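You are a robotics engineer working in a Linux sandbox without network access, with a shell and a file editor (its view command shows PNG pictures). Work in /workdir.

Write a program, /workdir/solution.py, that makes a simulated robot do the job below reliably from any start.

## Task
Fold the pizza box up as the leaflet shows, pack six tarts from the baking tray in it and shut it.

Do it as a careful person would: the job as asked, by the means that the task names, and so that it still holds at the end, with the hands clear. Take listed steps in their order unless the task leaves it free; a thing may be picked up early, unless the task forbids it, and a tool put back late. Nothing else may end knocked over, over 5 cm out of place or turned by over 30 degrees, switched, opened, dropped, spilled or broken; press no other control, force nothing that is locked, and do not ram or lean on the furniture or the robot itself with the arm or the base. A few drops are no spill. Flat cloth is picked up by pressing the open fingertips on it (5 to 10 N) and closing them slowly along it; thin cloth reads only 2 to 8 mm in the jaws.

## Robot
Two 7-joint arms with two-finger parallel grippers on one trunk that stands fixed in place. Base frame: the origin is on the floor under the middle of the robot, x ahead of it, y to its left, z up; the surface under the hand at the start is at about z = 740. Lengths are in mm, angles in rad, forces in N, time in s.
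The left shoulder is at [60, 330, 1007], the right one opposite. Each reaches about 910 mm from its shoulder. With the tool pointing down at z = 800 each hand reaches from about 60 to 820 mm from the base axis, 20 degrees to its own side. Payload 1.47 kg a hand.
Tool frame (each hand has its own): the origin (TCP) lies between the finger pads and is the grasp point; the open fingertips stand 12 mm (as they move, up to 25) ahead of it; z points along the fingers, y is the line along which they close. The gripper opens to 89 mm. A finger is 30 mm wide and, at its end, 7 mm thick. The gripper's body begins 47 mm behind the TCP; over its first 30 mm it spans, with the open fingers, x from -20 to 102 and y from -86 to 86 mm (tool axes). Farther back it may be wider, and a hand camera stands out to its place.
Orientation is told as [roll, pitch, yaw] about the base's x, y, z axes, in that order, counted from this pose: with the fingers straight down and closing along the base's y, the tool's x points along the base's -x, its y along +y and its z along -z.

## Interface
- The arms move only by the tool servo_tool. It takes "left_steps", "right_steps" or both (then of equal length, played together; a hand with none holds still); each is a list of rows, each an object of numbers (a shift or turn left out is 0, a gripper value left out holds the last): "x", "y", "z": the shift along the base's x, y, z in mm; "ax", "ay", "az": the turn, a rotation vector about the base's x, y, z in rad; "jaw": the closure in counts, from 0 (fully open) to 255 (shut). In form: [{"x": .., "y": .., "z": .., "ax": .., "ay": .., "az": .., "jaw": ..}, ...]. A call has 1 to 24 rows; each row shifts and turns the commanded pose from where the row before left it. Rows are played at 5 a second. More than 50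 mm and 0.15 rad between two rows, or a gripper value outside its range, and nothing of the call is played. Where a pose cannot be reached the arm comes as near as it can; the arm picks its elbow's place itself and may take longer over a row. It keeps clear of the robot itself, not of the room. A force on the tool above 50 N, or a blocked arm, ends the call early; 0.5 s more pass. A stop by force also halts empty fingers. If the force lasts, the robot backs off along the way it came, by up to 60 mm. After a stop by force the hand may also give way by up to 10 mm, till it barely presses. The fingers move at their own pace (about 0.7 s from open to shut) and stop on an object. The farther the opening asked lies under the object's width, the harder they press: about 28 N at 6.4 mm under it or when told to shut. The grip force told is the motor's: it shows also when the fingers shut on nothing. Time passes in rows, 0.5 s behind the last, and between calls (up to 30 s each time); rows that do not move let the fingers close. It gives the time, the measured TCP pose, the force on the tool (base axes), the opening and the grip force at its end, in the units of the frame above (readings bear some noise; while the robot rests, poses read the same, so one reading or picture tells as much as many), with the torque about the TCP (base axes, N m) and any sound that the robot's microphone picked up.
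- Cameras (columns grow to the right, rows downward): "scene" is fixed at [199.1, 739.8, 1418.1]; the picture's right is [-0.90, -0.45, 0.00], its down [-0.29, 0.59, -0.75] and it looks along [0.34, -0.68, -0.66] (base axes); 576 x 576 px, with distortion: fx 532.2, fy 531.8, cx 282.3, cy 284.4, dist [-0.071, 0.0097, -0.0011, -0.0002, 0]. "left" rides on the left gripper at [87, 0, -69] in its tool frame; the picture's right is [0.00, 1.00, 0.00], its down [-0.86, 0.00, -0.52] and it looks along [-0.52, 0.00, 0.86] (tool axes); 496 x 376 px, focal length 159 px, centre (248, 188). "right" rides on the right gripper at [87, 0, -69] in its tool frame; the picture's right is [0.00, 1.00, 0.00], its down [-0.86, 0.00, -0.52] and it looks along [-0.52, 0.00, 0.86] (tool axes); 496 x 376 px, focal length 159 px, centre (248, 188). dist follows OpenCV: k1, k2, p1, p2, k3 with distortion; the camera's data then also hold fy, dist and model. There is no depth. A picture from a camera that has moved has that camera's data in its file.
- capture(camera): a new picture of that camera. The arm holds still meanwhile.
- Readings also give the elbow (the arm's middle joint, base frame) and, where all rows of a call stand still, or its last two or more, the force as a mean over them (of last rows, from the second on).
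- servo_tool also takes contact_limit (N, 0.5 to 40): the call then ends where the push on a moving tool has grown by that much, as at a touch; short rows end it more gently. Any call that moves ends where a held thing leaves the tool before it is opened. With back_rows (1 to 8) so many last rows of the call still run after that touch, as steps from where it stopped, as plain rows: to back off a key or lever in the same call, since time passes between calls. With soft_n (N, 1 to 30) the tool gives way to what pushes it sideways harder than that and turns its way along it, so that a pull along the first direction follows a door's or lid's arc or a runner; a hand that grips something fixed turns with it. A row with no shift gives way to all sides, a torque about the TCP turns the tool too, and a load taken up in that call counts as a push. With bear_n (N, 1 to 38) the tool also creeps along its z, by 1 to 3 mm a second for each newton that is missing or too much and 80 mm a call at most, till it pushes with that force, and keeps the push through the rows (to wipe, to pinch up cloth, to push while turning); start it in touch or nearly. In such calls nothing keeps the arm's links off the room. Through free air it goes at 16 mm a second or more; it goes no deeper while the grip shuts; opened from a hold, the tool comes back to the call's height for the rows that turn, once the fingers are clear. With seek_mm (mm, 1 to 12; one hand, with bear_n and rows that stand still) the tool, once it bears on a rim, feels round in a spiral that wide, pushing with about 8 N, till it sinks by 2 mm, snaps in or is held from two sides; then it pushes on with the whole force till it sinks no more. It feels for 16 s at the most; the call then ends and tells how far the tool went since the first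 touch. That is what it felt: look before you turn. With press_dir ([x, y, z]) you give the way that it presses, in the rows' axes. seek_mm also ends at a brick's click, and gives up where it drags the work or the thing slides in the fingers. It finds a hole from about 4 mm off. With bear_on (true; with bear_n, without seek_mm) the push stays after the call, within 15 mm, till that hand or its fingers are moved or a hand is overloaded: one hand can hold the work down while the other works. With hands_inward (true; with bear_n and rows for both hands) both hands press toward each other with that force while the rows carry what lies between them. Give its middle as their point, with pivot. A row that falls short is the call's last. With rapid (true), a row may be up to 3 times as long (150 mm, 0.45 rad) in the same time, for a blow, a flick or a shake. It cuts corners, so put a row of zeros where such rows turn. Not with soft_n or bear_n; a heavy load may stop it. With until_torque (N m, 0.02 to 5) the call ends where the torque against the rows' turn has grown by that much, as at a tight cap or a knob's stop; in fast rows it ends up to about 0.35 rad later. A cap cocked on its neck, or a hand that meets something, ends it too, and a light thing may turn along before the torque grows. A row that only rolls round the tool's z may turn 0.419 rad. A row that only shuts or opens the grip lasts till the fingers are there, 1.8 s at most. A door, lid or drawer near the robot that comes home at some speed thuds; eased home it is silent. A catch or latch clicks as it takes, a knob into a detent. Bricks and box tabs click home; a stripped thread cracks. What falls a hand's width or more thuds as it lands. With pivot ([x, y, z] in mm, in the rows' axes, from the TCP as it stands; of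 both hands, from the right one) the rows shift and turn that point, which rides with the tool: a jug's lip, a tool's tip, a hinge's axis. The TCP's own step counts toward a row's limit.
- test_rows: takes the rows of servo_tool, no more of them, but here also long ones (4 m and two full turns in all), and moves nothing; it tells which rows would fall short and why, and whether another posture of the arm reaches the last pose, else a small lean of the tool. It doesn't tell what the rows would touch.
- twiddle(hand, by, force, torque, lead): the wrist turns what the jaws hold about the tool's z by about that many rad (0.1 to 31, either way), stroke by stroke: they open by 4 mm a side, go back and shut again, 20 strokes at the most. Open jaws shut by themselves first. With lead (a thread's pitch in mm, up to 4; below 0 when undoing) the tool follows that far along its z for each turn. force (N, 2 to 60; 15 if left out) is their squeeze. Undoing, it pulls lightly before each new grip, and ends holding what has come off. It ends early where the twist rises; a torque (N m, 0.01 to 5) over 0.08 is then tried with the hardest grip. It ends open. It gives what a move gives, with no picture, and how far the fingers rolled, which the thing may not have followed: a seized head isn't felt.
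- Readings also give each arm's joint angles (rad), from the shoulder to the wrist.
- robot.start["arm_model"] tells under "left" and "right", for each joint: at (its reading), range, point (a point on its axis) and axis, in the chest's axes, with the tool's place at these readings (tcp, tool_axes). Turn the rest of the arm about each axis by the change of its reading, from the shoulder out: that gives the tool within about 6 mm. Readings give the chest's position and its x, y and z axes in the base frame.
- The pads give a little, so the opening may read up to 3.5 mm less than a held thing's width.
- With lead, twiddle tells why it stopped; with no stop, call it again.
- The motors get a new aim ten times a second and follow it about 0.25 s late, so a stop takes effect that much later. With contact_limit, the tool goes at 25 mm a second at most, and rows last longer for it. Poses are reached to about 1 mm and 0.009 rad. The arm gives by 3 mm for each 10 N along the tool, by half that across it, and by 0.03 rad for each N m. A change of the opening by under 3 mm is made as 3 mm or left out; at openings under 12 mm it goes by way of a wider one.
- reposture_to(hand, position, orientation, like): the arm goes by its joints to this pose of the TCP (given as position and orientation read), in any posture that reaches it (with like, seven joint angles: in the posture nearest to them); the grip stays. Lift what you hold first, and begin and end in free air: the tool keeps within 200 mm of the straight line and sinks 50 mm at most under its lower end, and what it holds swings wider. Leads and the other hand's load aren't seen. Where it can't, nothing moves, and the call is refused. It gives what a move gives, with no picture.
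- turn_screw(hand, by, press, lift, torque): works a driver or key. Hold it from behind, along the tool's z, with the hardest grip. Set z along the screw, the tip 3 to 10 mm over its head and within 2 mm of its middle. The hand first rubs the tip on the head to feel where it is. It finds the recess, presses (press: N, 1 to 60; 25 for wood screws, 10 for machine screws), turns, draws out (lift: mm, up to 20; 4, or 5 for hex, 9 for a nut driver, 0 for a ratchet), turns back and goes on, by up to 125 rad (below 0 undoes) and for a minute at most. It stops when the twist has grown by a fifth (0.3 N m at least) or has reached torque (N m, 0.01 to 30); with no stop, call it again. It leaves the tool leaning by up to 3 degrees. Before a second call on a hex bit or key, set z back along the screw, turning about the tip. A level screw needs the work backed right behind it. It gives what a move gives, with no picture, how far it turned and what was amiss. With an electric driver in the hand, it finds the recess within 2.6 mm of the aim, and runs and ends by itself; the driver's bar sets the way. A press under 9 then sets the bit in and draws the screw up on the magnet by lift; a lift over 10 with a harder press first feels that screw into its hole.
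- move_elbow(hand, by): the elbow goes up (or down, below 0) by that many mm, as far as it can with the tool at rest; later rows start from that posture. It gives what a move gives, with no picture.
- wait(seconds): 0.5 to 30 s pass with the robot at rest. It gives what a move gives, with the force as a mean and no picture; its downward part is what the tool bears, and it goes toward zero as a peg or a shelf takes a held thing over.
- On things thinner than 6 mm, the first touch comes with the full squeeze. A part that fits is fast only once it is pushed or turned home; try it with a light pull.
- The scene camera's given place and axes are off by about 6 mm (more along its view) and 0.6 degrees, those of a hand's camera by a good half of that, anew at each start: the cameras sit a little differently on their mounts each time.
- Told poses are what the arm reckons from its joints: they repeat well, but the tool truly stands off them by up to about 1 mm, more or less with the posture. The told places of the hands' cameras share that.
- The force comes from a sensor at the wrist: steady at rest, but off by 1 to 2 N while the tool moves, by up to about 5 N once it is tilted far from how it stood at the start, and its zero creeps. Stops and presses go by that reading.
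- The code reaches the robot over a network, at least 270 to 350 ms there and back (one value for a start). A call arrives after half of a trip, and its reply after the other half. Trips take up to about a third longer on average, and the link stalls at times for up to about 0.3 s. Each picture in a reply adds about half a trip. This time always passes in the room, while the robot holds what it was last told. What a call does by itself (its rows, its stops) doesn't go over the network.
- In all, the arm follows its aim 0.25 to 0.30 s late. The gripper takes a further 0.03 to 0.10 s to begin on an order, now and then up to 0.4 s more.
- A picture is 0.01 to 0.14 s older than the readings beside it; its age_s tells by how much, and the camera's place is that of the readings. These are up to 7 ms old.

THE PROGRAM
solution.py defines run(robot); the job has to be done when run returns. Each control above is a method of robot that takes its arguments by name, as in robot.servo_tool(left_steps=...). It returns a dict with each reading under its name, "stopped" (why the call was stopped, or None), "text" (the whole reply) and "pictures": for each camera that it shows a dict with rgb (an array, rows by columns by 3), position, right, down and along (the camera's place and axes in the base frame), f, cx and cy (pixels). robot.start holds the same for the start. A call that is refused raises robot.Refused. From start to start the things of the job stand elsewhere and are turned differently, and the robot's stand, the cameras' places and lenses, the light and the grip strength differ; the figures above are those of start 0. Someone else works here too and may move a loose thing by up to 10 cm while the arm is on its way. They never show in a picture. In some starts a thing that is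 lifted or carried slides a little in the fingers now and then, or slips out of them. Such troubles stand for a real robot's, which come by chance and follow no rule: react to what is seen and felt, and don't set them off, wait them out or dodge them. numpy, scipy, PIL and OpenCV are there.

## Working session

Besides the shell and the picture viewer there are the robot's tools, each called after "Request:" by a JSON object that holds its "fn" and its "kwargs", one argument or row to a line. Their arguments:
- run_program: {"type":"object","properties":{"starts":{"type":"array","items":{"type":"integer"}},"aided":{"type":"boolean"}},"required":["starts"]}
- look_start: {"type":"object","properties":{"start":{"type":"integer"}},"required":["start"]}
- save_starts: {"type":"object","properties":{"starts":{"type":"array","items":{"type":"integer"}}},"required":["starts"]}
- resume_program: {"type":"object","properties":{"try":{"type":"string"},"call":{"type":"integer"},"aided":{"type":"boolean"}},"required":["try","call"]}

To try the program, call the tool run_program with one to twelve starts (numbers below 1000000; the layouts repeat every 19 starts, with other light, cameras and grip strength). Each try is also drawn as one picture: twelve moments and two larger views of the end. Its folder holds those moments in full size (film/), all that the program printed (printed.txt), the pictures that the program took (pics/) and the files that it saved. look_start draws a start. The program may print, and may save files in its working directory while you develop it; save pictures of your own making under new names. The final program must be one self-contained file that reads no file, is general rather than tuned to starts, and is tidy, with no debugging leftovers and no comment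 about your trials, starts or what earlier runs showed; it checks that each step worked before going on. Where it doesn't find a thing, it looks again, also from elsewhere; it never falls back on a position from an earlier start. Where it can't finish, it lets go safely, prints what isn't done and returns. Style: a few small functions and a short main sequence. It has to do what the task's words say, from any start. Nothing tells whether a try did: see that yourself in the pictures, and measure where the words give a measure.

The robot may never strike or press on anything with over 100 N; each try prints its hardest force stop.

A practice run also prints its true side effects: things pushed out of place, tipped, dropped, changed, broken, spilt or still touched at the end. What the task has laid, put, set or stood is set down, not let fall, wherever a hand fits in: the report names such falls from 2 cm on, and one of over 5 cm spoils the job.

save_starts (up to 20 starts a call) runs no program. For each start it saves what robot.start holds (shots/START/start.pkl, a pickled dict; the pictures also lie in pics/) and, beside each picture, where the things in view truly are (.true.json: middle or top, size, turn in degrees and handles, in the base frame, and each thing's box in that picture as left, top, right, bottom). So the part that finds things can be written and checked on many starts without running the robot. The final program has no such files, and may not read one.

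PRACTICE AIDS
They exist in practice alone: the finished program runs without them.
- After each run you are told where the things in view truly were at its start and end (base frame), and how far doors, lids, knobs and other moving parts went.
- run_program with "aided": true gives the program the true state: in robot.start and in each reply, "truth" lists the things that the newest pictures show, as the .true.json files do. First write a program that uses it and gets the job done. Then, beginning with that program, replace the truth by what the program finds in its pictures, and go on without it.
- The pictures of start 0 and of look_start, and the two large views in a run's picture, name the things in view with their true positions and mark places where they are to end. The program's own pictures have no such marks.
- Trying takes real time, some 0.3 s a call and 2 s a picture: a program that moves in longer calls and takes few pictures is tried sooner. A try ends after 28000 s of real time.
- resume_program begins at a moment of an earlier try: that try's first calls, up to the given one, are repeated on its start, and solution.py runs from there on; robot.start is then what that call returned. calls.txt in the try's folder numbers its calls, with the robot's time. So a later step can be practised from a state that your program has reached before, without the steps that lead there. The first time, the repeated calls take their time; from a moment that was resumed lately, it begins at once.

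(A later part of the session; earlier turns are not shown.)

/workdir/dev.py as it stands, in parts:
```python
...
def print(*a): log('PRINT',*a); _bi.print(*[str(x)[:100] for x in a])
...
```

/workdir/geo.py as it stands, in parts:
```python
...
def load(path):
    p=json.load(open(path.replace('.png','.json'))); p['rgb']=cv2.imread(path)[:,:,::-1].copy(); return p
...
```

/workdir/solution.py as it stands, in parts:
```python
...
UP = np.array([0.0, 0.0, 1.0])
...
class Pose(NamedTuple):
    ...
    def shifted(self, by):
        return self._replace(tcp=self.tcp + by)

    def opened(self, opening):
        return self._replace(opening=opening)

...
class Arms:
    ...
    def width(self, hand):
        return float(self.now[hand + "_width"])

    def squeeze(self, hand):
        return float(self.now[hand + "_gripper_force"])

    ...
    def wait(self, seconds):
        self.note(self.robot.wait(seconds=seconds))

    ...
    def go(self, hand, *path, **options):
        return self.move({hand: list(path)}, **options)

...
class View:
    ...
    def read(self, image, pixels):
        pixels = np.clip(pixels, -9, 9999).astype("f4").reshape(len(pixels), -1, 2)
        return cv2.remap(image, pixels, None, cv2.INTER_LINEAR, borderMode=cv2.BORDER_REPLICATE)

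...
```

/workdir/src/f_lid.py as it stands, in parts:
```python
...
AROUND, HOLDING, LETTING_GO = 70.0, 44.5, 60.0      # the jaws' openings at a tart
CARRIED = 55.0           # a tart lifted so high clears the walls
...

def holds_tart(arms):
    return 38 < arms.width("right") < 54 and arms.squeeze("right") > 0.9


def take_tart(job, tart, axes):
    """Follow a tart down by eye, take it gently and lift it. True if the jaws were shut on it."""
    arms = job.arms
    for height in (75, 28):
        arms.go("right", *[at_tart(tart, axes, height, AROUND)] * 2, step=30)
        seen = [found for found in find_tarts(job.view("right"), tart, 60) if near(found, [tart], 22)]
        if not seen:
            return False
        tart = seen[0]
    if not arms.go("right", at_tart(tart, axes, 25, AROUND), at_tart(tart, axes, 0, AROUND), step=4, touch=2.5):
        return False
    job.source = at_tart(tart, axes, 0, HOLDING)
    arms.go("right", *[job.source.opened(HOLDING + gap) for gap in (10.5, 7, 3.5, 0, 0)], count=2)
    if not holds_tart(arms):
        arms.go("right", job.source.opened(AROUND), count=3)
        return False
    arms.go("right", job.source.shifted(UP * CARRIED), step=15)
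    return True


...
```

```bash
cd /workdir && awk '/STEP 1/,0' runs/108_start3008/log.txt | cut -c1-200; grep -l "force on tool passed" runs/*/log.txt | tail -12; grep -h -B3 "force on tool passed" runs/09*/log.txt runs/10*/log.txt | cut -c1-200 | tail -40
```

```text
=== STEP 1 fold the sides up call 87
88  L 499,543,895 F0,-1,0 w8.7 q -0.2 0.1 -0.3 2.1 0.0 0.9 -0.7    
89  R 406,234,889 F-0,0,0 w9.3 q 1.4 0.8 -0.6 1.2 0.5 1.3 1.0    
90 cap right    
   MEAS right 471.1,333.0,y-12.8  err 1.1 -0.0 0.2  q0.89
91  R 472,278,851 F-1,0,-0 w9.3 q 0.6 0.8 0.4 1.6 0.7 0.1 -1.2    
92  R 472,278,775 F-1,0,-0 w9.3 q 0.6 1.0 0.5 1.6 0.7 -0.0 -1.3    
93  R 473,277,770 F0,1,21 w9.3 q 0.5 1.0 0.6 1.6 0.6 -0.1 -1.3    
94  R 473,277,770 F0,0,23 w9.3 q 0.5 1.0 0.6 1.6 0.6 -0.1 -1.3    
95  L 461,469,891 F-1,0,0 w8.7 q -0.1 -0.0 -0.2 2.3 -0.0 0.9 -0.5    
96 cap left    
   MEAS left 471.1,332.8,y-12.8  err 1.1 -0.2 0.2  q0.84
97  L 461,469,891 F-0,0,0 w8.7 q -0.1 -0.0 -0.2 2.3 -0.0 0.9 -0.5    
98 cap left    
   MEAS left 471.0,332.6,y-12.8  err 1.0 -0.4 0.2 ('side', -1)=0 q0.83
99  L 312,368,771 F0,0,0 w8.7 q -0.0 -0.3 -0.1 3.0 -0.1 0.4 -0.3    
100  L 312,369,765 F1,0,2 w8.4 q -0.0 -0.2 -0.1 3.0 -0.1 0.4 -0.3    
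101  L 318,368,765 F-12,5,7 w8.7 q -0.0 -0.2 -0.1 3.0 -0.1 0.4 -0.3 R 470,278,770 F4,-4,24 w2.7 q 0.5 1.0 0.6 1.6 0.6 -0.1 -1.3    
102  L 336,364,801 F-14,3,9 w8.7 q -0.0 -0.3 -0.1 2.9 -0.1 0.6 -0.3 R 468,278,770 F8,-4,23 w3.9 q 0.5 1.0 0.6 1.6 0.6 -0.2 -1.3    LS=54 box=471,333,741,y-13,t0
103  L 309,370,768 F-1,0,0 w8.7 q -0.0 -0.3 -0.1 3.0 -0.1 0.4 -0.3 R 471,278,770 F-3,0,23 w0.9 q 0.5 1.0 0.6 1.6 0.6 -0.1 -1.3    LS=24
104  L 321,419,769 F-1,0,0 w8.7 q -0.1 -0.2 -0.2 2.9 -0.1 0.4 -0.5 R 470,278,770 F5,-3,24 w1.2 q 0.5 1.0 0.6 1.6 0.6 -0.1 -1.3    
105  L 388,403,795 F-7,0,0 w8.7 q -0.0 -0.1 -0.2 2.7 -0.0 0.5 -0.4    LS=120
106  L 399,401,786 F-12,1,13 w8.7 q -0.0 -0.0 -0.2 2.7 -0.0 0.5 -0.4    LB=-22 LF=-22 LS=145
107  L 400,401,785 F-11,2,12 w8.7 q -0.0 -0.0 -0.2 2.7 -0.0 0.5 -0.4    LB=-28 LF=-28 LS=147
108  L 400,401,785 F-10,3,12 w8.7 q -0.0 -0.0 -0.2 2.7 -0.0 0.5 -0.4    LB=-31 LF=-31
109  L 400,401,784 F-10,3,12 w8.7 q -0.0 -0.0 -0.2 2.7 -0.0 0.5 -0.4    LB=-38 LF=-38 LS=149
110 wait    LB=-52 LF=-52 LS=153
111  L 354,412,857 F-1,-1,0 w8.7 q -0.1 -0.4 -0.2 2.8 -0.1 0.8 -0.4    LB=-28 LF=-28 LS=91
112  R 470,278,770 F-2,2,22 w0.3 q 0.5 1.0 0.6 1.6 0.6 -0.1 -1.3    
113  L 461,469,890 F-1,-1,0 w8.7 q -0.1 -0.0 -0.3 2.3 -0.0 0.9 -0.5    
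114 cap left    
   MEAS left 471.6,332.9,y-13.0  err 0.6 -0.1 -0.0 ('side', -1)=88 q0.83
115  L 506,458,889 F-1,0,0 w8.7 q -0.1 0.1 -0.2 2.2 0.0 0.9 -0.5    
116 cap left    
   MEAS left 471.5,333.1,y-13.0  err 0.5 0.1 -0.0 ('side', 1)=23 q0.81
117  L 630,297,770 F-1,0,0 w8.7 q 0.1 0.6 -0.1 1.8 0.1 0.7 -0.2    
118  L 630,296,765 F-1,0,4 w8.7 q 0.1 0.6 -0.1 1.8 0.1 0.7 -0.2    
119  L 623,298,765 F7,-2,10 w8.7 q 0.1 0.6 -0.1 1.9 0.1 0.7 -0.2 R 472,278,770 F-8,6,20 w2.7 q 0.5 1.0 0.6 1.6 0.6 -0.1 -1.3    
120  L 607,302,799 F15,-4,9 w8.7 q 0.1 0.5 -0.1 1.9 0.1 0.7 -0.2 R 473,277,770 F-13,5,22 w6.0 q 0.5 1.0 0.6 1.6 0.7 -0.1 -1.4    RS=49 box=469,332,741,y-12,t0
121  L 631,295,767 F-0,-1,0 w8.7 q 0.1 0.6 -0.1 1.8 0.1 0.7 -0.2 R 471,277,770 F-4,-0,23 w1.2 q 0.5 1.0 0.6 1.6 0.7 -0.1 -1.4    RS=21
122  L 642,344,768 F0,-0,0 w8.7 q 0.0 0.6 -0.1 1.8 0.1 0.8 -0.3 R 473,277,770 F-10,3,23 w3.3 q 0.5 1.0 0.6 1.6 0.7 -0.1 -1.4    box=470,332,741,y-12,t0
123  L 573,360,794 F4,-3,3 w8.7 q 0.0 0.4 -0.1 2.1 0.1 0.7 -0.3    RS=122
124  L 565,362,787 F4,-4,13 w8.7 q 0.0 0.4 -0.1 2.1 0.1 0.6 -0.3    RB=-14 RF=-14 RS=142
125  L 564,362,785 F6,-4,17 w8.7 q 0.0 0.4 -0.1 2.1 0.1 0.6 -0.3    RB=-24 RF=-24 RS=145
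126  L 563,362,784 F5,-5,17 w8.7 q 0.0 0.4 -0.1 2.1 0.1 0.6 -0.3    RB=-32 RF=-32 RS=148
127  L 562,363,782 F6,-4,14 w8.7 q 0.0 0.4 -0.1 2.1 0.1 0.6 -0.3    RB=-46 RF=-46 RS=152
128 wait    RB=-71 RF=-71 RS=158
129  L 612,353,851 F-0,-1,0 w8.7 q 0.0 0.4 -0.1 1.9 0.0 0.9 -0.3    RB=-40 RF=-40 RS=95
130  R 472,277,770 F-1,0,23 w0.9 q 0.5 1.0 0.6 1.6 0.7 -0.1 -1.4    
131  L 505,459,888 F0,-1,0 w8.7 q -0.1 0.1 -0.2 2.2 0.0 0.9 -0.5    
132 cap left    
   MEAS left 471.2,332.2,y-12.0  err 1.2 0.2 0.0 ('side', 1)=88 q0.80
=== DONE 132 {'box': '470,332,741,y-12,t0', 'LS': 91, 'LB': -28, 'LF': -28, 'RS': 95, 'RB': -40, 'RF': -40}
runs/073_start6/log.txt
runs/073_start7/log.txt
runs/079_start7/log.txt
runs/081_start4/log.txt
runs/083_start10/log.txt
runs/089_start9/log.txt
runs/091_start1006/log.txt
runs/091_start15/log.txt
runs/091_start16/log.txt
runs/091_start17/log.txt
runs/091_start18/log.txt
runs/101_start1904/log.txt
--
   MEAS left 464.6,183.0,y-24.2  err 1.6 3.0 -0.2  q0.90
17  L 275,174,769 F0,0,0 w8.8    
18  L 276,174,765 F0,0,2 w8.8    
19  L 287,168,765 F0,0,1 w8.8 STOP row 4 (left): force on tool passed its limi   box=464,180,742,y-24,t0
--
   MEAS left 464.7,181.2,y-24.1  err 0.7 1.2 -0.1  q0.91
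34  L 276,173,769 F0,0,0 w8.8    
35  L 276,173,765 F0,1,3 w8.8    
36  L 285,168,765 F0,0,0 w8.8 STOP row 4 (left): force on tool passed its limi   
--
   MEAS left 464.4,180.9,y-24.1  err 0.4 0.9 -0.1  q0.94
51  L 274,173,769 F0,0,0 w8.8    
52  L 276,171,765 F0,0,2 w8.8    
53  L 298,155,765 F0,0,0 w8.8 STOP row 8 (left): force on tool passed its limi   box=476,177,742,y-22,t0
--
   MEAS left 470.9,250.7,y-28.3  err -3.1 5.7 -0.3  q0.75
17  L 281,255,768 F0,0,0 w9.6    
18  L 283,255,765 F1,0,2 w9.6    
19  L 292,250,765 F0,0,0 w3.1 STOP row 4 (left): force on tool passed its limi   
--
   MEAS left 469.5,249.9,y-28.6  err -4.5 4.9 -0.6  q0.89
34  L 280,256,768 F0,0,0 w8.4    
35  L 280,255,765 F0,0,1 w8.4    
36  L 283,254,765 F0,-0,0 w8.4 STOP row 3 (left): force on tool passed its limi   
--
   MEAS left 470.1,249.1,y-28.4  err -3.9 4.1 -0.4  q0.90
51  L 280,254,768 F0,0,0 w8.4    
52  L 281,254,765 F0,0,0 w8.4    
53  L 289,249,765 F0,0,0 w8.4 STOP row 3 (left): force on tool passed its limi   
--
   MEAS left 465.4,311.5,y-19.8  err 1.4 3.5 0.2  q0.86
17  L 277,288,770 F0,0,0 w8.4    
18  L 278,289,765 F0,0,1 w8.4    
19  L 288,284,765 F0,0,0 w8.4 STOP row 4 (left): force on tool passed its limi   box=465,309,742,y-20,t0
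--
   MEAS left 500.2,143.9,y-11.3  err 1.2 -0.1 0.7 ('side', -1)=1 q0.88
79  L 340,174,770 F0,0,0 w8.0 q 0.7 -0.0 -0.2 2.8 -0.0 0.4 0.3    
80  L 340,175,765 F1,-1,2 w8.0 q 0.7 -0.0 -0.2 2.8 -0.0 0.4 0.3    
81  L 346,174,764 F0,0,0 w8.0 q 0.7 -0.0 -0.2 2.8 -0.0 0.4 0.3 R 501,88,771 F1,-1,1 w7.5 q 0.6 0.6 0.1 2.0 1.8 0.5 -2.4 STOP row 9 (right): force on tool passed its lim   box=500,143,741,y-12,t0
```

```bash
cd /workdir && sed -i 's/    for _ in range(4):\n        try/XX/' src/f_lid.py && grep -n "range(4)" src/f_lid.py; for r in 093_start35 081_start1 083_start11 091_start1006; do echo == $r; awk '/STEP 7/,/STEP 8/' runs/$r/log.txt | sed -E 's/ q( -?[0-9.]+){7}//g; s/L [0-9,]+ F[-0-9,]+ w[0-9.]+ //' | grep -B4 -A2 -m1 -E ",82[0-9] F\S+ w4[2-9]\.[0-9] g0\.[0-3]" | cut -c1-150; done; python3 - <<'E'
import glob,re
# lengths of the packing step in unaided runs
for r in sorted(glob.glob('/workdir/runs/10[345]_*')):
    print(r.split('start')[1],len(glob.glob(r+'/pics/*_right.png')),end='; ')
E
```

```text
400:    for _ in range(4):
== 093_start35
272  R 510,-214,770 F0,0,0 w70.4    
273  R 510,-214,770 F0,0,0 w46.9 g6.2 STOP row 10 (right): held thing left tool; comma   
274  R 509,-214,770 F0,0,0 w45.2 g2.6    
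275  R 509,-215,787 F0,-1,0 w51.3 g0.1 STOP row 2 (right): held thing left tool; comman   
276  R 509,-215,825 F0,-0,0 w44.5 g0.2    
277  R 385,109,798 F0,0,0 w44.5 g0.0    
278  R 385,108,767 F0,0,0 w44.5 g0.1    
== 081_start1
339  R 551,-76,797 F-1,-1,1 w69.9    
340 cap right    
341  R 552,-76,770 F-1,-0,1 w69.9    
342  R 552,-76,771 F-1,-1,2 w46.2 g2.2    
343  R 552,-75,825 F-1,-1,1 w44.8 g0.1 STOP row 4 (right): held thing left tool; comman   
344  R 553,-75,825 F-1,-1,1 w44.8 g0.1    
345  R 496,75,798 F-1,-1,1 w44.8 g0.0    
== 083_start11
269 cap right    
270  R 509,-61,769 F-0,0,0 w69.4    
271  R 509,-62,769 F0,0,0 w46.4 g3.7    
272  R 509,-61,804 F-1,0,0 w44.5 g0.0 STOP row 3 (right): held thing left tool; comman   
273  R 509,-62,825 F0,0,0 w44.5 g0.0    
274  R 380,262,798 F-0,1,0 w44.5 g0.1    
275  R 380,262,767 F0,0,1 w44.5 g0.2    
== 091_start1006
3000 53; 3001 57; 3008 55; 3012 57; 3013 59; 3014 55; 3016 59; 3018 53; 81000 53; 81001 53; 81002 59; 81003 55; 81004 60; 81005 61; 81006 53; 81010 60; 81012 55; 81016 61; 81017 59; 81018 315; 
```

```bash
cd /workdir && python3 - <<'E'
p='src/f_lid.py'; s=open(p).read()
def rep(a,b):
    global s
    assert s.count(a)==1,a
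    s=s.replace(a,b)
rep('''def holds_tart(arms):
    return 38 < arms.width("right") < 54 and arms.squeeze("right") > 0.9
''','''def grips_tart(arms, squeeze):
    return 38 < arms.width("right") < 54 and arms.squeeze("right") > squeeze


def holds_tart(arms):
    """The grip force flickers on soft pastry, so a low reading is only believed if it lasts."""
    for _ in range(4):
        if grips_tart(arms, 0.45):
            return True
        arms.wait(0.5)
    return False
''')
rep('''    """Follow a tart down by eye, take it gently and lift it. True if the jaws were shut on it."""''',
    '''    """Follow a tart down by eye, take it gently and lift it. True if it has come along."""''')
rep('''    if not holds_tart(arms):
        arms.go("right", job.source.opened(AROUND), count=3)
        return False
    arms.go("right", job.source.shifted(UP * CARRIED), step=15)
    return True
''','''    if not grips_tart(arms, 0.9):
        arms.go("right", job.source.opened(AROUND), count=3)
        return False
    arms.go("right", job.source.shifted(UP * CARRIED), step=15)
    if not holds_tart(arms):
        print("A tart has slipped out of the jaws; looking for it.")
        return False
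    return True
''')
rep('''    for _ in range(4):
        try:''','''    for _ in range(6):
        try:''')
open(p,'w').write(s)
E
cat src/*.py > solution.py; python3 -m pyflakes solution.py 2>&1 | head; python3 -c "import solution"; awk 'length>112' solution.py; diff clean_v2.py solution.py | grep -c '^[<>]'; sed -n '/^def set_tart/,/^# ---.*shutting/p' solution.py
```

```text
python3.13: No module named pyflakes
43
def set_tart(job, slots, axes):
    """Set the tart down in the first of these slots that is clear."""
    arms = job.arms
    for slot in slots:
        goal = job.box.at(*slot)
        arms.go("right", *[at_tart(goal, axes, height, HOLDING) for height in (CARRIED, 28)], step=25)
        arms.go("right", at_tart(goal, axes, -3, HOLDING), step=5, touch=3)
        if arms.pose("right").tcp[2] < at_tart(goal, axes, 11, HOLDING).tcp[2] or not holds_tart(arms):
            arms.go("right", arms.aim["right"].opened(LETTING_GO), count=3)
            return
        arms.go("right", at_tart(goal, axes, CARRIED, HOLDING), step=15)
    raise Trouble("there is no room for a tart")


def check_box(job):
    """Look into the box. Returns its free slots, the tarts in it and those of them that lie astray."""
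    box = job.measure("right")
    packed = [tart for tart in find_tarts(job.view("right"), box.at(0, 0), 130) if box.holds(tart)]
    free = [slot for slot in SLOTS if not near(box.at(*slot), packed, 16)]
    return free, packed, [tart for tart in packed if not near(tart, [box.at(*slot) for slot in SLOTS], 16)]


def behind_lid(box):
    """Where the left hand waits."""
    return Pose(box.at(-30, 360, 290), box.facing(180, -35), SLACK)


def pack_tarts(job):
    arms = job.arms
    arms.go("left", behind_lid(job.box))
    for _ in attempts("not all six tarts are packed", 18):
        pose = arms.aim["right"]
        arms.go("right", pose.shifted(UP * max(0, TABLE + 110 - pose.tcp[2])), step=25)
        free, packed, astray = check_box(job)
        if not free:
            return
        tarts = astray or survey(job, len(free))
        if tarts:
            tart, twist = choose_tart(job.box, tarts, packed)
            axes = tart_axes(tart, job.box.at(*free[0]))
            if take_tart(job, tart, turn("z", twist) @ axes):
                set_tart(job, free, axes)


# ---------------------------------------------------------------------------------------- shutting
```

Request:
{"fn": "run_program", "kwargs": {
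  "starts": [81018,35,240011,240012,240013,240014]
}}

```text
start 81018: the program ran to its end; ended at 868 s after 380 calls; force stops 0; side effects: none; picture: runs/109_start81018/film.png
truly, at the start (base frame, mm): pizza box middle [503.0, 220.0, 741.0], turned 5.0 degrees; tart middle [573.0, -72.0, 754.0], turned -152.0 degrees; pizza box inside top [503.0, 222.0, 743.0], turned 5.0 degrees; tart middle [662.0, -150.0, 754.0], turned 19.0 degrees; tart middle [579.0, -155.0, 754.0], turned -95.0 degrees; tart middle [657.0, -67.0, 754.0], turned -38.0 degrees; tart middle [489.0, -78.0, 754.0], turned 94.0 degrees; tart middle [495.0, -161.0, 754.0], turned 151.0 degrees; pizza box left side middle [384.0, 211.0, 741.0], turned to 0.0 degrees (shut 90.0, open 0.0); pizza box left front ear middle [394.0, 85.0, 741.0], turned to -0.0 degrees (shut 90.0, open 0.0); pizza box left back ear middle [375.0, 334.0, 741.0], turned to 0.0 degrees (shut 90.0, open 0.0); pizza box front wall middle [513.0, 96.0, 741.0], turned to -0.0 degrees (shut 90.0, open 0.0); baking tray middle [576.0, -114.0, 744.0], turned 94.0 degrees; pizza box back wall middle [493.0, 344.0, 741.0], turned to -0.0 degrees (shut 90.0, open 0.0); pizza box wall top middle [515.0, 71.0, 741.0], turned to 0.0 degrees (shut 90.0, open 0.0); rinse arm middle [605.0, -310.0, 762.0], turned 0.0 degrees
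truly, at the end (base frame, mm): pizza box middle [438.0, 120.0, 741.0], turned 0.0 degrees; tart middle [494.0, 171.0, 753.0], turned 94.0 degrees; pizza box inside top [438.0, 122.0, 743.0], turned 0.0 degrees; tart middle [383.0, 169.0, 753.0], turned 151.0 degrees; pizza box wall top middle [438.0, 21.0, 786.0], turned to 92.3 degrees (shut 90.0, open 0.0); pizza box front wall middle [438.0, 18.0, 764.0], turned to 89.4 degrees (shut 90.0, open 0.0); pizza box inner wall middle [438.0, 25.0, 764.0], turned to 86.8 degrees (shut 90.0, open 0.0); pizza box lid flap middle [438.0, 30.0, 762.0], turned to 85.0 degrees (shut 90.0, open 0.0); pizza box lid middle [438.0, 127.0, 783.0], turned to 94.6 degrees (shut 90.0, open 0.0); pizza box right front ear middle [506.0, 21.0, 764.0], turned to 89.6 degrees (shut 90.0, open 0.0); pizza box left lid wing middle [346.0, 125.0, 766.0], turned to 87.7 degrees (shut 90.0, open 0.0); pizza box left side middle [342.0, 120.0, 764.0], turned to 90.0 degrees (shut 90.0, open 0.0); pizza box right lid wing middle [531.0, 124.0, 766.0], turned to 87.7 degrees (shut 90.0, open 0.0); pizza box right side middle [535.0, 120.0, 764.0], turned to 90.0 degrees (shut 90.0, open 0.0); pizza box left back ear middle [368.0, 219.0, 764.0], turned to 89.4 degrees (shut 90.0, open 0.0); pizza box back wall middle [439.0, 223.0, 764.0], turned to 87.3 degrees (shut 90.0, open 0.0)
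truly, parts that move: pizza box left side turns from 90 (shut) to 0 (open) degrees: 0 at the start, 0 to 153.3 on the way, 90 at the end; pizza box left front ear turns from 90 (shut) to 0 (open) degrees: -0 at the start, -54.7 to 151.7 on the way, 89.6 at the end; pizza box left back ear turns from 90 (shut) to 0 (open) degrees: 0 at the start, -54.7 to 152.2 on the way, 89.4 at the end; pizza box front wall turns from 90 (shut) to 0 (open) degrees: -0 at the start, -0 to 90.7 on the way, 89.4 at the end; pizza box back wall turns from 90 (shut) to 0 (open) degrees: -0 at the start, -2.4 to 90.6 on the way, 87.3 at the end; pizza box wall top turns from 90 (shut) to 0 (open) degrees: 0 at the start, 0 to 98.5 on the way, 92.3 at the end; pizza box lid flap turns from 90 (shut) to 0 (open) degrees: 0 at the start, -3.2 to 113.5 on the way, 85 at the end; pizza box lid turns from 90 (shut) to 0 (open) degrees: 0 at the start, -1.5 to 94.6 on the way, 94.6 at the end
The box is folded, packed with six tarts and shut.

start 35: the program ran to its end; ended at 865 s after 396 calls; force stops 0; side effects: none; picture: runs/109_start35/film.png
truly, at the start (base frame, mm): pizza box middle [528.0, 144.0, 741.0], turned -20.0 degrees; tart middle [676.0, -207.0, 754.0], turned 18.0 degrees; pizza box inside top [529.0, 146.0, 743.0], turned -20.0 degrees; tart middle [588.0, -128.0, 754.0], turned -153.0 degrees; tart middle [592.0, -211.0, 754.0], turned -96.0 degrees; tart middle [504.0, -132.0, 754.0], turned 93.0 degrees; tart middle [672.0, -125.0, 754.0], turned -39.0 degrees; tart middle [508.0, -215.0, 754.0], turned 150.0 degrees; pizza box left side middle [416.0, 185.0, 741.0], turned to 0.0 degrees (shut 90.0, open 0.0); pizza box left front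 ear middle [373.0, 65.0, 741.0], turned to -0.0 degrees (shut 90.0, open 0.0); rinse arm middle [605.0, -360.0, 762.0], turned 0.0 degrees; pizza box front wall middle [486.0, 27.0, 741.0], turned to -0.0 degrees (shut 90.0, open 0.0); pizza box wall top middle [477.0, 3.0, 741.0], turned to 0.0 degrees (shut 90.0, open 0.0); pizza box left back ear middle [459.0, 301.0, 741.0], turned to 0.0 degrees (shut 90.0, open 0.0); wash nozzle middle [495.0, -515.0, 764.0], turned -90.0 degrees; wash arm middle [605.0, -435.0, 764.0], turned 0.0 degrees
truly, at the end (base frame, mm): pizza box middle [437.0, 57.0, 741.0], turned 0.0 degrees; tart middle [493.0, 104.0, 753.0], turned 93.0 degrees; pizza box inside top [437.0, 59.0, 743.0], turned 0.0 degrees; tart middle [382.0, 105.0, 753.0], turned 150.0 degrees; pizza box wall top middle [437.0, -42.0, 786.0], turned to 91.8 degrees (shut 90.0, open 0.0); pizza box front wall middle [437.0, -45.0, 764.0], turned to 89.4 degrees (shut 90.0, open 0.0); pizza box inner wall middle [437.0, -38.0, 764.0], turned to 87.3 degrees (shut 90.0, open 0.0); pizza box lid flap middle [437.0, -33.0, 762.0], turned to 85.1 degrees (shut 90.0, open 0.0); pizza box lid middle [437.0, 64.0, 783.0], turned to 94.6 degrees (shut 90.0, open 0.0); pizza box right front ear middle [505.0, -41.0, 764.0], turned to 89.6 degrees (shut 90.0, open 0.0); pizza box left lid wing middle [345.0, 62.0, 766.0], turned to 87.7 degrees (shut 90.0, open 0.0); pizza box left side middle [341.0, 57.0, 764.0], turned to 90.1 degrees (shut 90.0, open 0.0); pizza box right lid wing middle [530.0, 62.0, 766.0], turned to 87.7 degrees (shut 90.0, open 0.0); pizza box right side middle [534.0, 57.0, 764.0], turned to 90.1 degrees (shut 90.0, open 0.0); pizza box left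 back ear middle [366.0, 156.0, 764.0], turned to 89.4 degrees (shut 90.0, open 0.0); pizza box back wall middle [437.0, 160.0, 764.0], turned to 87.3 degrees (shut 90.0, open 0.0)
truly, parts that move: pizza box left side turns from 90 (shut) to 0 (open) degrees: 0 at the start, 0 to 151.7 on the way, 90.1 at the end; pizza box left front ear turns from 90 (shut) to 0 (open) degrees: -0 at the start, -49 to 148.9 on the way, 89.6 at the end; pizza box front wall turns from 90 (shut) to 0 (open) degrees: -0 at the start, -0 to 90.7 on the way, 89.4 at the end; pizza box wall top turns from 90 (shut) to 0 (open) degrees: 0 at the start, 0 to 98.5 on the way, 91.8 at the end; pizza box left back ear turns from 90 (shut) to 0 (open) degrees: 0 at the start, -48.9 to 149.3 on the way, 89.4 at the end; pizza box left lid wing turns from 90 (shut) to 0 (open) degrees: 0 at the start, -2 to 144.5 on the way, 87.7 at the end; pizza box lid flap turns from 90 (shut) to 0 (open) degrees: 0 at the start, -2.9 to 114.5 on the way, 85.1 at the end; pizza box right front ear turns from 90 (shut) to 0 (open) degrees: -0 at the start, -72.3 to 153.4 on the way, 89.6 at the end
The box is folded, packed with six tarts and shut.

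start 240011: the program ran to its end; ended at 891 s after 385 calls; force stops 0; side effects: none; picture: runs/109_start240011/film.png
truly, at the start (base frame, mm): pizza box middle [647.0, 189.0, 741.0], turned 1.0 degrees; tart middle [578.0, -125.0, 754.0], turned -154.0 degrees; pizza box inside top [647.0, 191.0, 743.0], turned 1.0 degrees; tart middle [497.0, -211.0, 754.0], turned 149.0 degrees; tart middle [662.0, -122.0, 754.0], turned -40.0 degrees; tart middle [494.0, -128.0, 754.0], turned 92.0 degrees; tart middle [581.0, -208.0, 754.0], turned -97.0 degrees; tart middle [664.0, -205.0, 754.0], turned 17.0 degrees; pizza box left side middle [527.0, 187.0, 741.0], turned to 0.0 degrees (shut 90.0, open 0.0); pizza box left front ear middle [529.0, 61.0, 741.0], turned to -0.0 degrees (shut 90.0, open 0.0); pizza box left back ear middle [526.0, 311.0, 741.0], turned to 0.0 degrees (shut 90.0, open 0.0); baking tray middle [579.0, -167.0, 744.0], turned 92.0 degrees; pizza box front wall middle [648.0, 65.0, 741.0], turned to -0.0 degrees (shut 90.0, open 0.0); pizza box wall top middle [649.0, 39.0, 741.0], turned to 0.0 degrees (shut 90.0, open 0.0); pizza box inner wall middle [649.0, 14.0, 741.0], turned to 0.0 degrees (shut 90.0, open 0.0); pizza box back wall middle [645.0, 313.0, 741.0], turned to -0.0 degrees (shut 90.0, open 0.0)
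truly, at the end (base frame, mm): pizza box middle [438.0, 64.0, 741.0], turned 0.0 degrees; tart middle [493.0, 115.0, 753.0], turned 92.0 degrees; pizza box inside top [438.0, 66.0, 743.0], turned 0.0 degrees; tart middle [383.0, 113.0, 753.0], turned 148.0 degrees; pizza box wall top middle [438.0, -35.0, 786.0], turned to 92.0 degrees (shut 90.0, open 0.0); pizza box front wall middle [438.0, -38.0, 764.0], turned to 89.4 degrees (shut 90.0, open 0.0); pizza box inner wall middle [438.0, -31.0, 764.0], turned to 87.1 degrees (shut 90.0, open 0.0); pizza box lid flap middle [438.0, -26.0, 762.0], turned to 85.0 degrees (shut 90.0, open 0.0); pizza box lid middle [438.0, 71.0, 783.0], turned to 94.6 degrees (shut 90.0, open 0.0); pizza box right front ear middle [506.0, -35.0, 764.0], turned to 89.6 degrees (shut 90.0, open 0.0); pizza box left lid wing middle [345.0, 69.0, 765.0], turned to 87.7 degrees (shut 90.0, open 0.0); pizza box left side middle [342.0, 64.0, 764.0], turned to 90.2 degrees (shut 90.0, open 0.0); pizza box right lid wing middle [531.0, 68.0, 765.0], turned to 87.7 degrees (shut 90.0, open 0.0); pizza box right side middle [534.0, 64.0, 764.0], turned to 90.2 degrees (shut 90.0, open 0.0); pizza box left back ear middle [367.0, 162.0, 764.0], turned to 89.4 degrees (shut 90.0, open 0.0); pizza box back wall middle [438.0, 167.0, 764.0], turned to 87.3 degrees (shut 90.0, open 0.0)
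truly, parts that move: pizza box left side turns from 90 (shut) to 0 (open) degrees: 0 at the start, 0 to 151.5 on the way, 90.2 at the end; pizza box left front ear turns from 90 (shut) to 0 (open) degrees: -0 at the start, -48.3 to 150.8 on the way, 89.6 at the end; pizza box left back ear turns from 90 (shut) to 0 (open) degrees: 0 at the start, -48.3 to 150.1 on the way, 89.4 at the end; pizza box front wall turns from 90 (shut) to 0 (open) degrees: -0 at the start, -0 to 90.7 on the way, 89.4 at the end; pizza box wall top turns from 90 (shut) to 0 (open) degrees: 0 at the start, 0 to 98.6 on the way, 92 at the end; pizza box inner wall turns from 90 (shut) to 0 (open) degrees: 0 at the start, 0 to 109.8 on the way, 87.1 at the end; pizza box back wall turns from 90 (shut) to 0 (open) degrees: -0 at the start, -2.4 to 90.5 on the way, 87.3 at the end; pizza box left lid wing turns from 90 (shut) to 0 (open) degrees: 0 at the start, -1.4 to 144.5 on the way, 87.7 at the end
The box is folded, packed with six tarts and shut.

start 240012: the program ran to its end; ended at 1025 s after 441 calls; force stops 0; side effects: none; picture: runs/109_start240012/film.png
truly, at the start (base frame, mm): pizza box middle [428.0, 122.0, 741.0], turned 25.0 degrees; tart middle [534.0, -142.0, 754.0], turned 80.0 degrees; pizza box inside top [428.0, 123.0, 743.0], turned 25.0 degrees; tart middle [601.0, -238.0, 754.0], turned -109.0 degrees; tart middle [699.0, -172.0, 754.0], turned -52.0 degrees; tart middle [616.0, -157.0, 754.0], turned -166.0 degrees; tart middle [684.0, -253.0, 754.0], turned 5.0 degrees; tart middle [519.0, -223.0, 754.0], turned 137.0 degrees; pizza box front wall middle [481.0, 9.0, 741.0], turned to -0.0 degrees (shut 90.0, open 0.0);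 pizza box right side middle [536.0, 172.0, 741.0], turned to 0.0 degrees (shut 90.0, open 0.0); pizza box wall top middle [492.0, -14.0, 741.0], turned to 0.0 degrees (shut 90.0, open 0.0); pizza box left side middle [320.0, 71.0, 741.0], turned to 0.0 degrees (shut 90.0, open 0.0); pizza box right front ear middle [590.0, 57.0, 741.0], turned to -0.0 degrees (shut 90.0, open 0.0); pizza box back wall middle [376.0, 234.0, 741.0], turned to -0.0 degrees (shut 90.0, open 0.0); pizza box inner wall middle [502.0, -37.0, 741.0], turned to 0.0 degrees (shut 90.0, open 0.0); pizza box left front ear middle [374.0, -44.0, 741.0], turned to -0.0 degrees (shut 90.0, open 0.0)
truly, at the end (base frame, mm): pizza box middle [438.0, 41.0, 741.0], turned 0.0 degrees; tart middle [495.0, 92.0, 753.0], turned 136.0 degrees; pizza box inside top [438.0, 42.0, 743.0], turned 0.0 degrees; tart middle [382.0, 92.0, 753.0], turned 79.0 degrees; pizza box wall top middle [438.0, -58.0, 786.0], turned to 92.2 degrees (shut 90.0, open 0.0); pizza box front wall middle [438.0, -61.0, 764.0], turned to 89.4 degrees (shut 90.0, open 0.0); pizza box inner wall middle [438.0, -54.0, 764.0], turned to 86.9 degrees (shut 90.0, open 0.0); pizza box lid flap middle [438.0, -49.0, 762.0], turned to 85.0 degrees (shut 90.0, open 0.0); pizza box lid middle [438.0, 48.0, 783.0], turned to 94.6 degrees (shut 90.0, open 0.0); pizza box left lid wing middle [345.0, 46.0, 766.0], turned to 87.7 degrees (shut 90.0, open 0.0); pizza box left side middle [342.0, 41.0, 764.0], turned to 90.1 degrees (shut 90.0, open 0.0); pizza box right lid wing middle [531.0, 45.0, 766.0], turned to 87.7 degrees (shut 90.0, open 0.0); pizza box right side middle [534.0, 40.0, 764.0], turned to 90.3 degrees (shut 90.0, open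 0.0); pizza box left back ear middle [368.0, 140.0, 764.0], turned to 89.4 degrees (shut 90.0, open 0.0); pizza box back wall middle [439.0, 143.0, 764.0], turned to 87.3 degrees (shut 90.0, open 0.0); pizza box right back ear middle [510.0, 139.0, 764.0], turned to 89.4 degrees (shut 90.0, open 0.0)
truly, parts that move: pizza box front wall turns from 90 (shut) to 0 (open) degrees: -0 at the start, -0 to 90.7 on the way, 89.4 at the end; pizza box right side turns from 90 (shut) to 0 (open) degrees: 0 at the start, -0.1 to 159.6 on the way, 90.3 at the end; pizza box wall top turns from 90 (shut) to 0 (open) degrees: 0 at the start, 0 to 98.5 on the way, 92.2 at the end; pizza box left side turns from 90 (shut) to 0 (open) degrees: 0 at the start, 0 to 152.3 on the way, 90.1 at the end; pizza box right front ear turns from 90 (shut) to 0 (open) degrees: -0 at the start, -75.2 to 155.2 on the way, 89.6 at the end; pizza box back wall turns from 90 (shut) to 0 (open) degrees: -0 at the start, -2.4 to 90.6 on the way, 87.3 at the end; pizza box inner wall turns from 90 (shut) to 0 (open) degrees: 0 at the start, 0 to 109.9 on the way, 86.9 at the end; pizza box left front ear turns from 90 (shut) to 0 (open) degrees: -0 at the start, -51.2 to 151.3 on the way, 89.6 at the end
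The box is folded, packed with six tarts and shut.

start 240013: the program ran to its end; ended at 999 s after 441 calls; force stops 0; side effects: none; picture: runs/109_start240013/film.png
truly, at the start (base frame, mm): pizza box middle [607.0, 254.0, 741.0], turned 11.0 degrees; tart middle [660.0, -112.0, 754.0], turned -98.0 degrees; pizza box inside top [606.0, 256.0, 743.0], turned 11.0 degrees; tart middle [744.0, -111.0, 754.0], turned 16.0 degrees; tart middle [658.0, -29.0, 754.0], turned -155.0 degrees; tart middle [574.0, -31.0, 754.0], turned 91.0 degrees; tart middle [576.0, -114.0, 754.0], turned 148.0 degrees; tart middle [742.0, -28.0, 754.0], turned -41.0 degrees; pizza box left side middle [490.0, 231.0, 741.0], turned to 0.0 degrees (shut 90.0, open 0.0); rinse arm middle [655.0, -260.0, 762.0], turned 0.0 degrees; pizza box left front ear middle [514.0, 107.0, 741.0], turned to -0.0 degrees (shut 90.0, open 0.0); baking tray middle [659.0, -71.0, 744.0], turned 91.0 degrees; wash nozzle middle [545.0, -415.0, 764.0], turned -90.0 degrees; wash arm middle [655.0, -335.0, 764.0], turned 0.0 degrees; pizza box left back ear middle [466.0, 352.0, 741.0], turned to 0.0 degrees (shut 90.0, open 0.0); pizza box front wall middle [631.0, 132.0, 741.0], turned to -0.0 degrees (shut 90.0, open 0.0)
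truly, at the end (base frame, mm): pizza box middle [437.0, 147.0, 741.0], turned 0.0 degrees; pizza box inside top [437.0, 149.0, 743.0], turned 0.0 degrees; tart middle [438.0, 177.0, 753.0], turned -154.0 degrees; pizza box wall top middle [436.0, 48.0, 786.0], turned to 91.7 degrees (shut 90.0, open 0.0); pizza box front wall middle [436.0, 45.0, 764.0], turned to 89.4 degrees (shut 90.0, open 0.0); pizza box inner wall middle [436.0, 52.0, 764.0], turned to 87.4 degrees (shut 90.0, open 0.0); pizza box lid flap middle [436.0, 57.0, 762.0], turned to 85.0 degrees (shut 90.0, open 0.0); pizza box lid middle [437.0, 154.0, 783.0], turned to 94.6 degrees (shut 90.0, open 0.0); pizza box right front ear middle [504.0, 48.0, 764.0], turned to 89.6 degrees (shut 90.0, open 0.0); pizza box left lid wing middle [344.0, 152.0, 766.0], turned to 87.7 degrees (shut 90.0, open 0.0); pizza box left side middle [340.0, 147.0, 764.0], turned to 90.2 degrees (shut 90.0, open 0.0); pizza box right lid wing middle [529.0, 151.0, 766.0], turned to 87.7 degrees (shut 90.0, open 0.0); pizza box right side middle [533.0, 146.0, 764.0], turned to 90.1 degrees (shut 90.0, open 0.0); pizza box left back ear middle [366.0, 246.0, 764.0], turned to 89.4 degrees (shut 90.0, open 0.0); pizza box back wall middle [437.0, 249.0, 764.0], turned to 87.3 degrees (shut 90.0, open 0.0); pizza box right back ear middle [508.0, 245.0, 764.0], turned to 89.4 degrees (shut 90.0, open 0.0)
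truly, parts that move: pizza box left side turns from 90 (shut) to 0 (open) degrees: 0 at the start, 0 to 151.9 on the way, 90.2 at the end; pizza box left front ear turns from 90 (shut) to 0 (open) degrees: -0 at the start, -49.9 to 151 on the way, 89.6 at the end; pizza box left back ear turns from 90 (shut) to 0 (open) degrees: 0 at the start, -49.9 to 150.5 on the way, 89.4 at the end; pizza box front wall turns from 90 (shut) to 0 (open) degrees: -0 at the start, -0 to 90.7 on the way, 89.4 at the end; pizza box left lid wing turns from 90 (shut) to 0 (open) degrees: 0 at the start, -1.3 to 144.3 on the way, 87.7 at the end; pizza box lid turns from 90 (shut) to 0 (open) degrees: 0 at the start, -1.4 to 94.6 on the way, 94.6 at the end; pizza box lid flap turns from 90 (shut) to 0 (open) degrees: 0 at the start, -1.7 to 113.7 on the way, 85 at the end; pizza box back wall turns from 90 (shut) to 0 (open) degrees: -0 at the start, -2.4 to 90.6 on the way, 87.3 at the end
A tart has slipped out of the jaws; looking for it.
The box is folded, packed with six tarts and shut.

start 240014: the program ran to its end; ended at 1058 s after 461 calls; force stops 0; side effects: none; picture: runs/109_start240014/film.png
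truly, at the start (base frame, mm): pizza box middle [473.0, 272.0, 742.0], turned 39.0 degrees; tart middle [678.0, 35.0, 754.0], turned -37.0 degrees; pizza box inside top [472.0, 274.0, 743.0], turned 39.0 degrees; tart middle [511.0, 20.0, 754.0], turned 95.0 degrees; tart middle [602.0, -55.0, 754.0], turned -94.0 degrees; tart middle [518.0, -62.0, 754.0], turned 152.0 degrees; tart middle [595.0, 27.0, 754.0], turned -151.0 degrees; tart middle [686.0, -48.0, 754.0], turned 20.0 degrees; pizza box left side middle [381.0, 197.0, 742.0], turned to 0.0 degrees (shut 90.0, open 0.0); rinse arm middle [605.0, -210.0, 762.0], turned 0.0 degrees; pizza box front wall middle [552.0, 176.0, 741.0], turned to -0.0 degrees (shut 90.0, open 0.0); pizza box wall top middle [569.0, 156.0, 741.0], turned to -0.0 degrees (shut 90.0, open 0.0); pizza box left front ear middle [462.0, 99.0, 742.0], turned to 0.0 degrees (shut 90.0, open 0.0); wash nozzle middle [495.0, -365.0, 764.0], turned -90.0 degrees; wash arm middle [605.0, -285.0, 764.0], turned 0.0 degrees; pizza box inner wall middle [585.0, 136.0, 741.0], turned to 0.0 degrees (shut 90.0, open 0.0)
truly, at the end (base frame, mm): pizza box middle [437.0, 224.0, 741.0], turned 0.0 degrees; pizza box inside top [437.0, 225.0, 743.0], turned 0.0 degrees; tart middle [382.0, 273.0, 753.0], turned 153.0 degrees; pizza box wall top middle [437.0, 125.0, 786.0], turned to 92.3 degrees (shut 90.0, open 0.0); pizza box front wall middle [437.0, 122.0, 764.0], turned to 89.4 degrees (shut 90.0, open 0.0); pizza box inner wall middle [437.0, 129.0, 764.0], turned to 86.8 degrees (shut 90.0, open 0.0); pizza box lid flap middle [437.0, 134.0, 762.0], turned to 85.0 degrees (shut 90.0, open 0.0); pizza box lid middle [437.0, 231.0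, 783.0], turned to 94.6 degrees (shut 90.0, open 0.0); pizza box right front ear middle [505.0, 125.0, 764.0], turned to 89.6 degrees (shut 90.0, open 0.0); pizza box left lid wing middle [345.0, 229.0, 766.0], turned to 87.7 degrees (shut 90.0, open 0.0); pizza box left side middle [341.0, 224.0, 764.0], turned to 90.3 degrees (shut 90.0, open 0.0); pizza box right lid wing middle [530.0, 228.0, 766.0], turned to 87.7 degrees (shut 90.0, open 0.0); pizza box right side middle [534.0, 223.0, 764.0], turned to 90.0 degrees (shut 90.0, open 0.0); pizza box left back ear middle [367.0, 323.0, 764.0], turned to 89.4 degrees (shut 90.0, open 0.0); pizza box back wall middle [438.0, 326.0, 764.0], turned to 87.3 degrees (shut 90.0, open 0.0); pizza box right back ear middle [509.0, 322.0, 764.0], turned to 89.4 degrees (shut 90.0, open 0.0)
truly, parts that move: pizza box left side turns from 90 (shut) to 0 (open) degrees: 0 at the start, 0 to 152 on the way, 90.3 at the end; pizza box front wall turns from 90 (shut) to 0 (open) degrees: -0 at the start, -0 to 90.7 on the way, 89.4 at the end; pizza box wall top turns from 90 (shut) to 0 (open) degrees: -0 at the start, -0 to 98.5 on the way, 92.3 at the end; pizza box left front ear turns from 90 (shut) to 0 (open) degrees: 0 at the start, -50.3 to 152 on the way, 89.6 at the end; pizza box inner wall turns from 90 (shut) to 0 (open) degrees: 0 at the start, 0 to 109.1 on the way, 86.8 at the end; pizza box right lid wing turns from 90 (shut) to 0 (open) degrees: 0 at the start, -0.1 to 144.4 on the way, 87.7 at the end; pizza box right back ear turns from 90 (shut) to 0 (open) degrees: 0 at the start, -73.9 to 152.3 on the way, 89.4 at the end; pizza box lid turns from 90 (shut) to 0 (open) degrees: 0 at the start, -1.4 to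 94.6 on the way, 94.6 at the end
The box is folded, packed with six tarts and shut.
```

```bash
cd /workdir && cp solution.py clean_v3.py && cat > cyc.py <<'E'
import sys,glob,json,numpy as np,os
for r in sorted(sum([glob.glob('runs/%s_start*'%a) for a in sys.argv[1:]],[])):
    P=sorted((int(os.path.basename(f).split('_')[0]),json.load(open(f))) for f in glob.glob(r+'/pics/*_right.json') if 'true' not in f)
    o=[];prev=None
    for n,j in P:
        p=j['position']
        if n>200 and p[2]<900: o.append((n,p))
    if len(o)!=6 and len(o)<20: print(r[5:],' '.join('%d:(%d,%d)'%(n,p[0],p[1]) for n,p in o))
E
python3 cyc.py 095 103 104 105 109; awk '/STEP 7/,/STEP 8/' runs/091_start1006/log.txt | sed -E 's/ q( -?[0-9.]+){7}//g; s/L [0-9,]+ F[-0-9,]+ w[0-9.]+ //' | grep -B3 -A4 -m1 -E "w4[2-9]\.[0-9] g0\.[0-3]" | cut -c1-150
```

```text
095_start1900 
095_start1901 338:(550,-77) 358:(553,-160) 370:(554,-85) 390:(636,-157) 410:(636,-75) 430:(718,-75) 450:(722,-158)
095_start1902 291:(576,-75) 311:(582,-160) 330:(660,-71) 351:(666,-153) 371:(745,-65) 392:(749,-147) 404:(737,-85)
095_start1903 295:(583,-125) 308:(667,-121) 328:(670,-207) 349:(750,-121) 374:(753,-204) 395:(559,-150) 415:(603,-151)
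095_start1904 
095_start1909 320:(627,-197) 340:(625,-195) 360:(631,-113) 382:(710,-199) 403:(715,-116) 423:(795,-205) 442:(798,-120)
103_start3008 439:(607,-61) 460:(670,27) 480:(689,-53) 501:(753,35) 520:(774,-46)
103_start3013 305:(559,20) 326:(594,-61) 347:(672,25) 367:(677,-58) 388:(743,31) 407:(762,-51) 424:(763,-50)
103_start3016 310:(578,-145) 330:(588,-65) 350:(664,-154) 370:(671,-73) 389:(747,-162) 402:(682,-136) 423:(755,-80)
104_start81002 326:(648,-112) 342:(569,203) 362:(662,-30) 382:(746,-29) 402:(748,-111) 421:(802,-27) 441:(819,-110)
104_start81003 388:(606,-63) 407:(667,27) 427:(688,-55) 447:(753,35) 466:(774,-47)
104_start81005 338:(627,-199) 358:(633,-117) 380:(712,-203) 400:(716,-120) 412:(664,-164) 432:(795,-208) 453:(800,-125)
105_start81010 319:(646,-113) 339:(666,-30) 359:(745,-116) 380:(751,-34) 400:(816,-121) 417:(818,-119) 436:(805,-38)
105_start81016 302:(577,-198) 322:(582,-118) 342:(664,-202) 364:(666,-120) 380:(665,-119) 400:(748,-205) 420:(751,-122)
105_start81017 324:(553,-160) 336:(638,-158) 356:(638,-77) 376:(722,-74) 397:(722,-160) 418:(541,-122) 438:(577,-141)
109_start240012 348:(603,-222) 368:(620,-142) 380:(619,-220) 400:(689,-237) 419:(703,-156) 439:(772,-254) 459:(787,-172)
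109_start240013 327:(660,-30) 351:(664,-114) 373:(746,-32) 395:(749,-111) 416:(802,-27) 436:(820,-111) 459:(820,-110)
303  R 484,-13,770 F0,0,2 w46.4 g2.0    
304  R 483,-13,825 F0,0,0 w46.1 g2.3    T(481,-13,807) 
305  R 382,221,797 F0,0,0 w46.1 g2.0    T(381,221,780) 
306  R 383,220,767 F0,1,1 w45.1 g0.1 STOP row 7 (right): held thing left tool; comman   T(381,223,764 t63) 
307  R 383,222,767 F0,0,1 w45.1 g0.4    T(381,219,764 t50) 
308  R 383,222,767 F0,1,1 w60.0    T(381,213,762 t34) 
309  R 383,221,849 F0,0,0 w60.0    T(381,202,753) 
310  R 400,61,1010 F0,1,1 w9.1    
```

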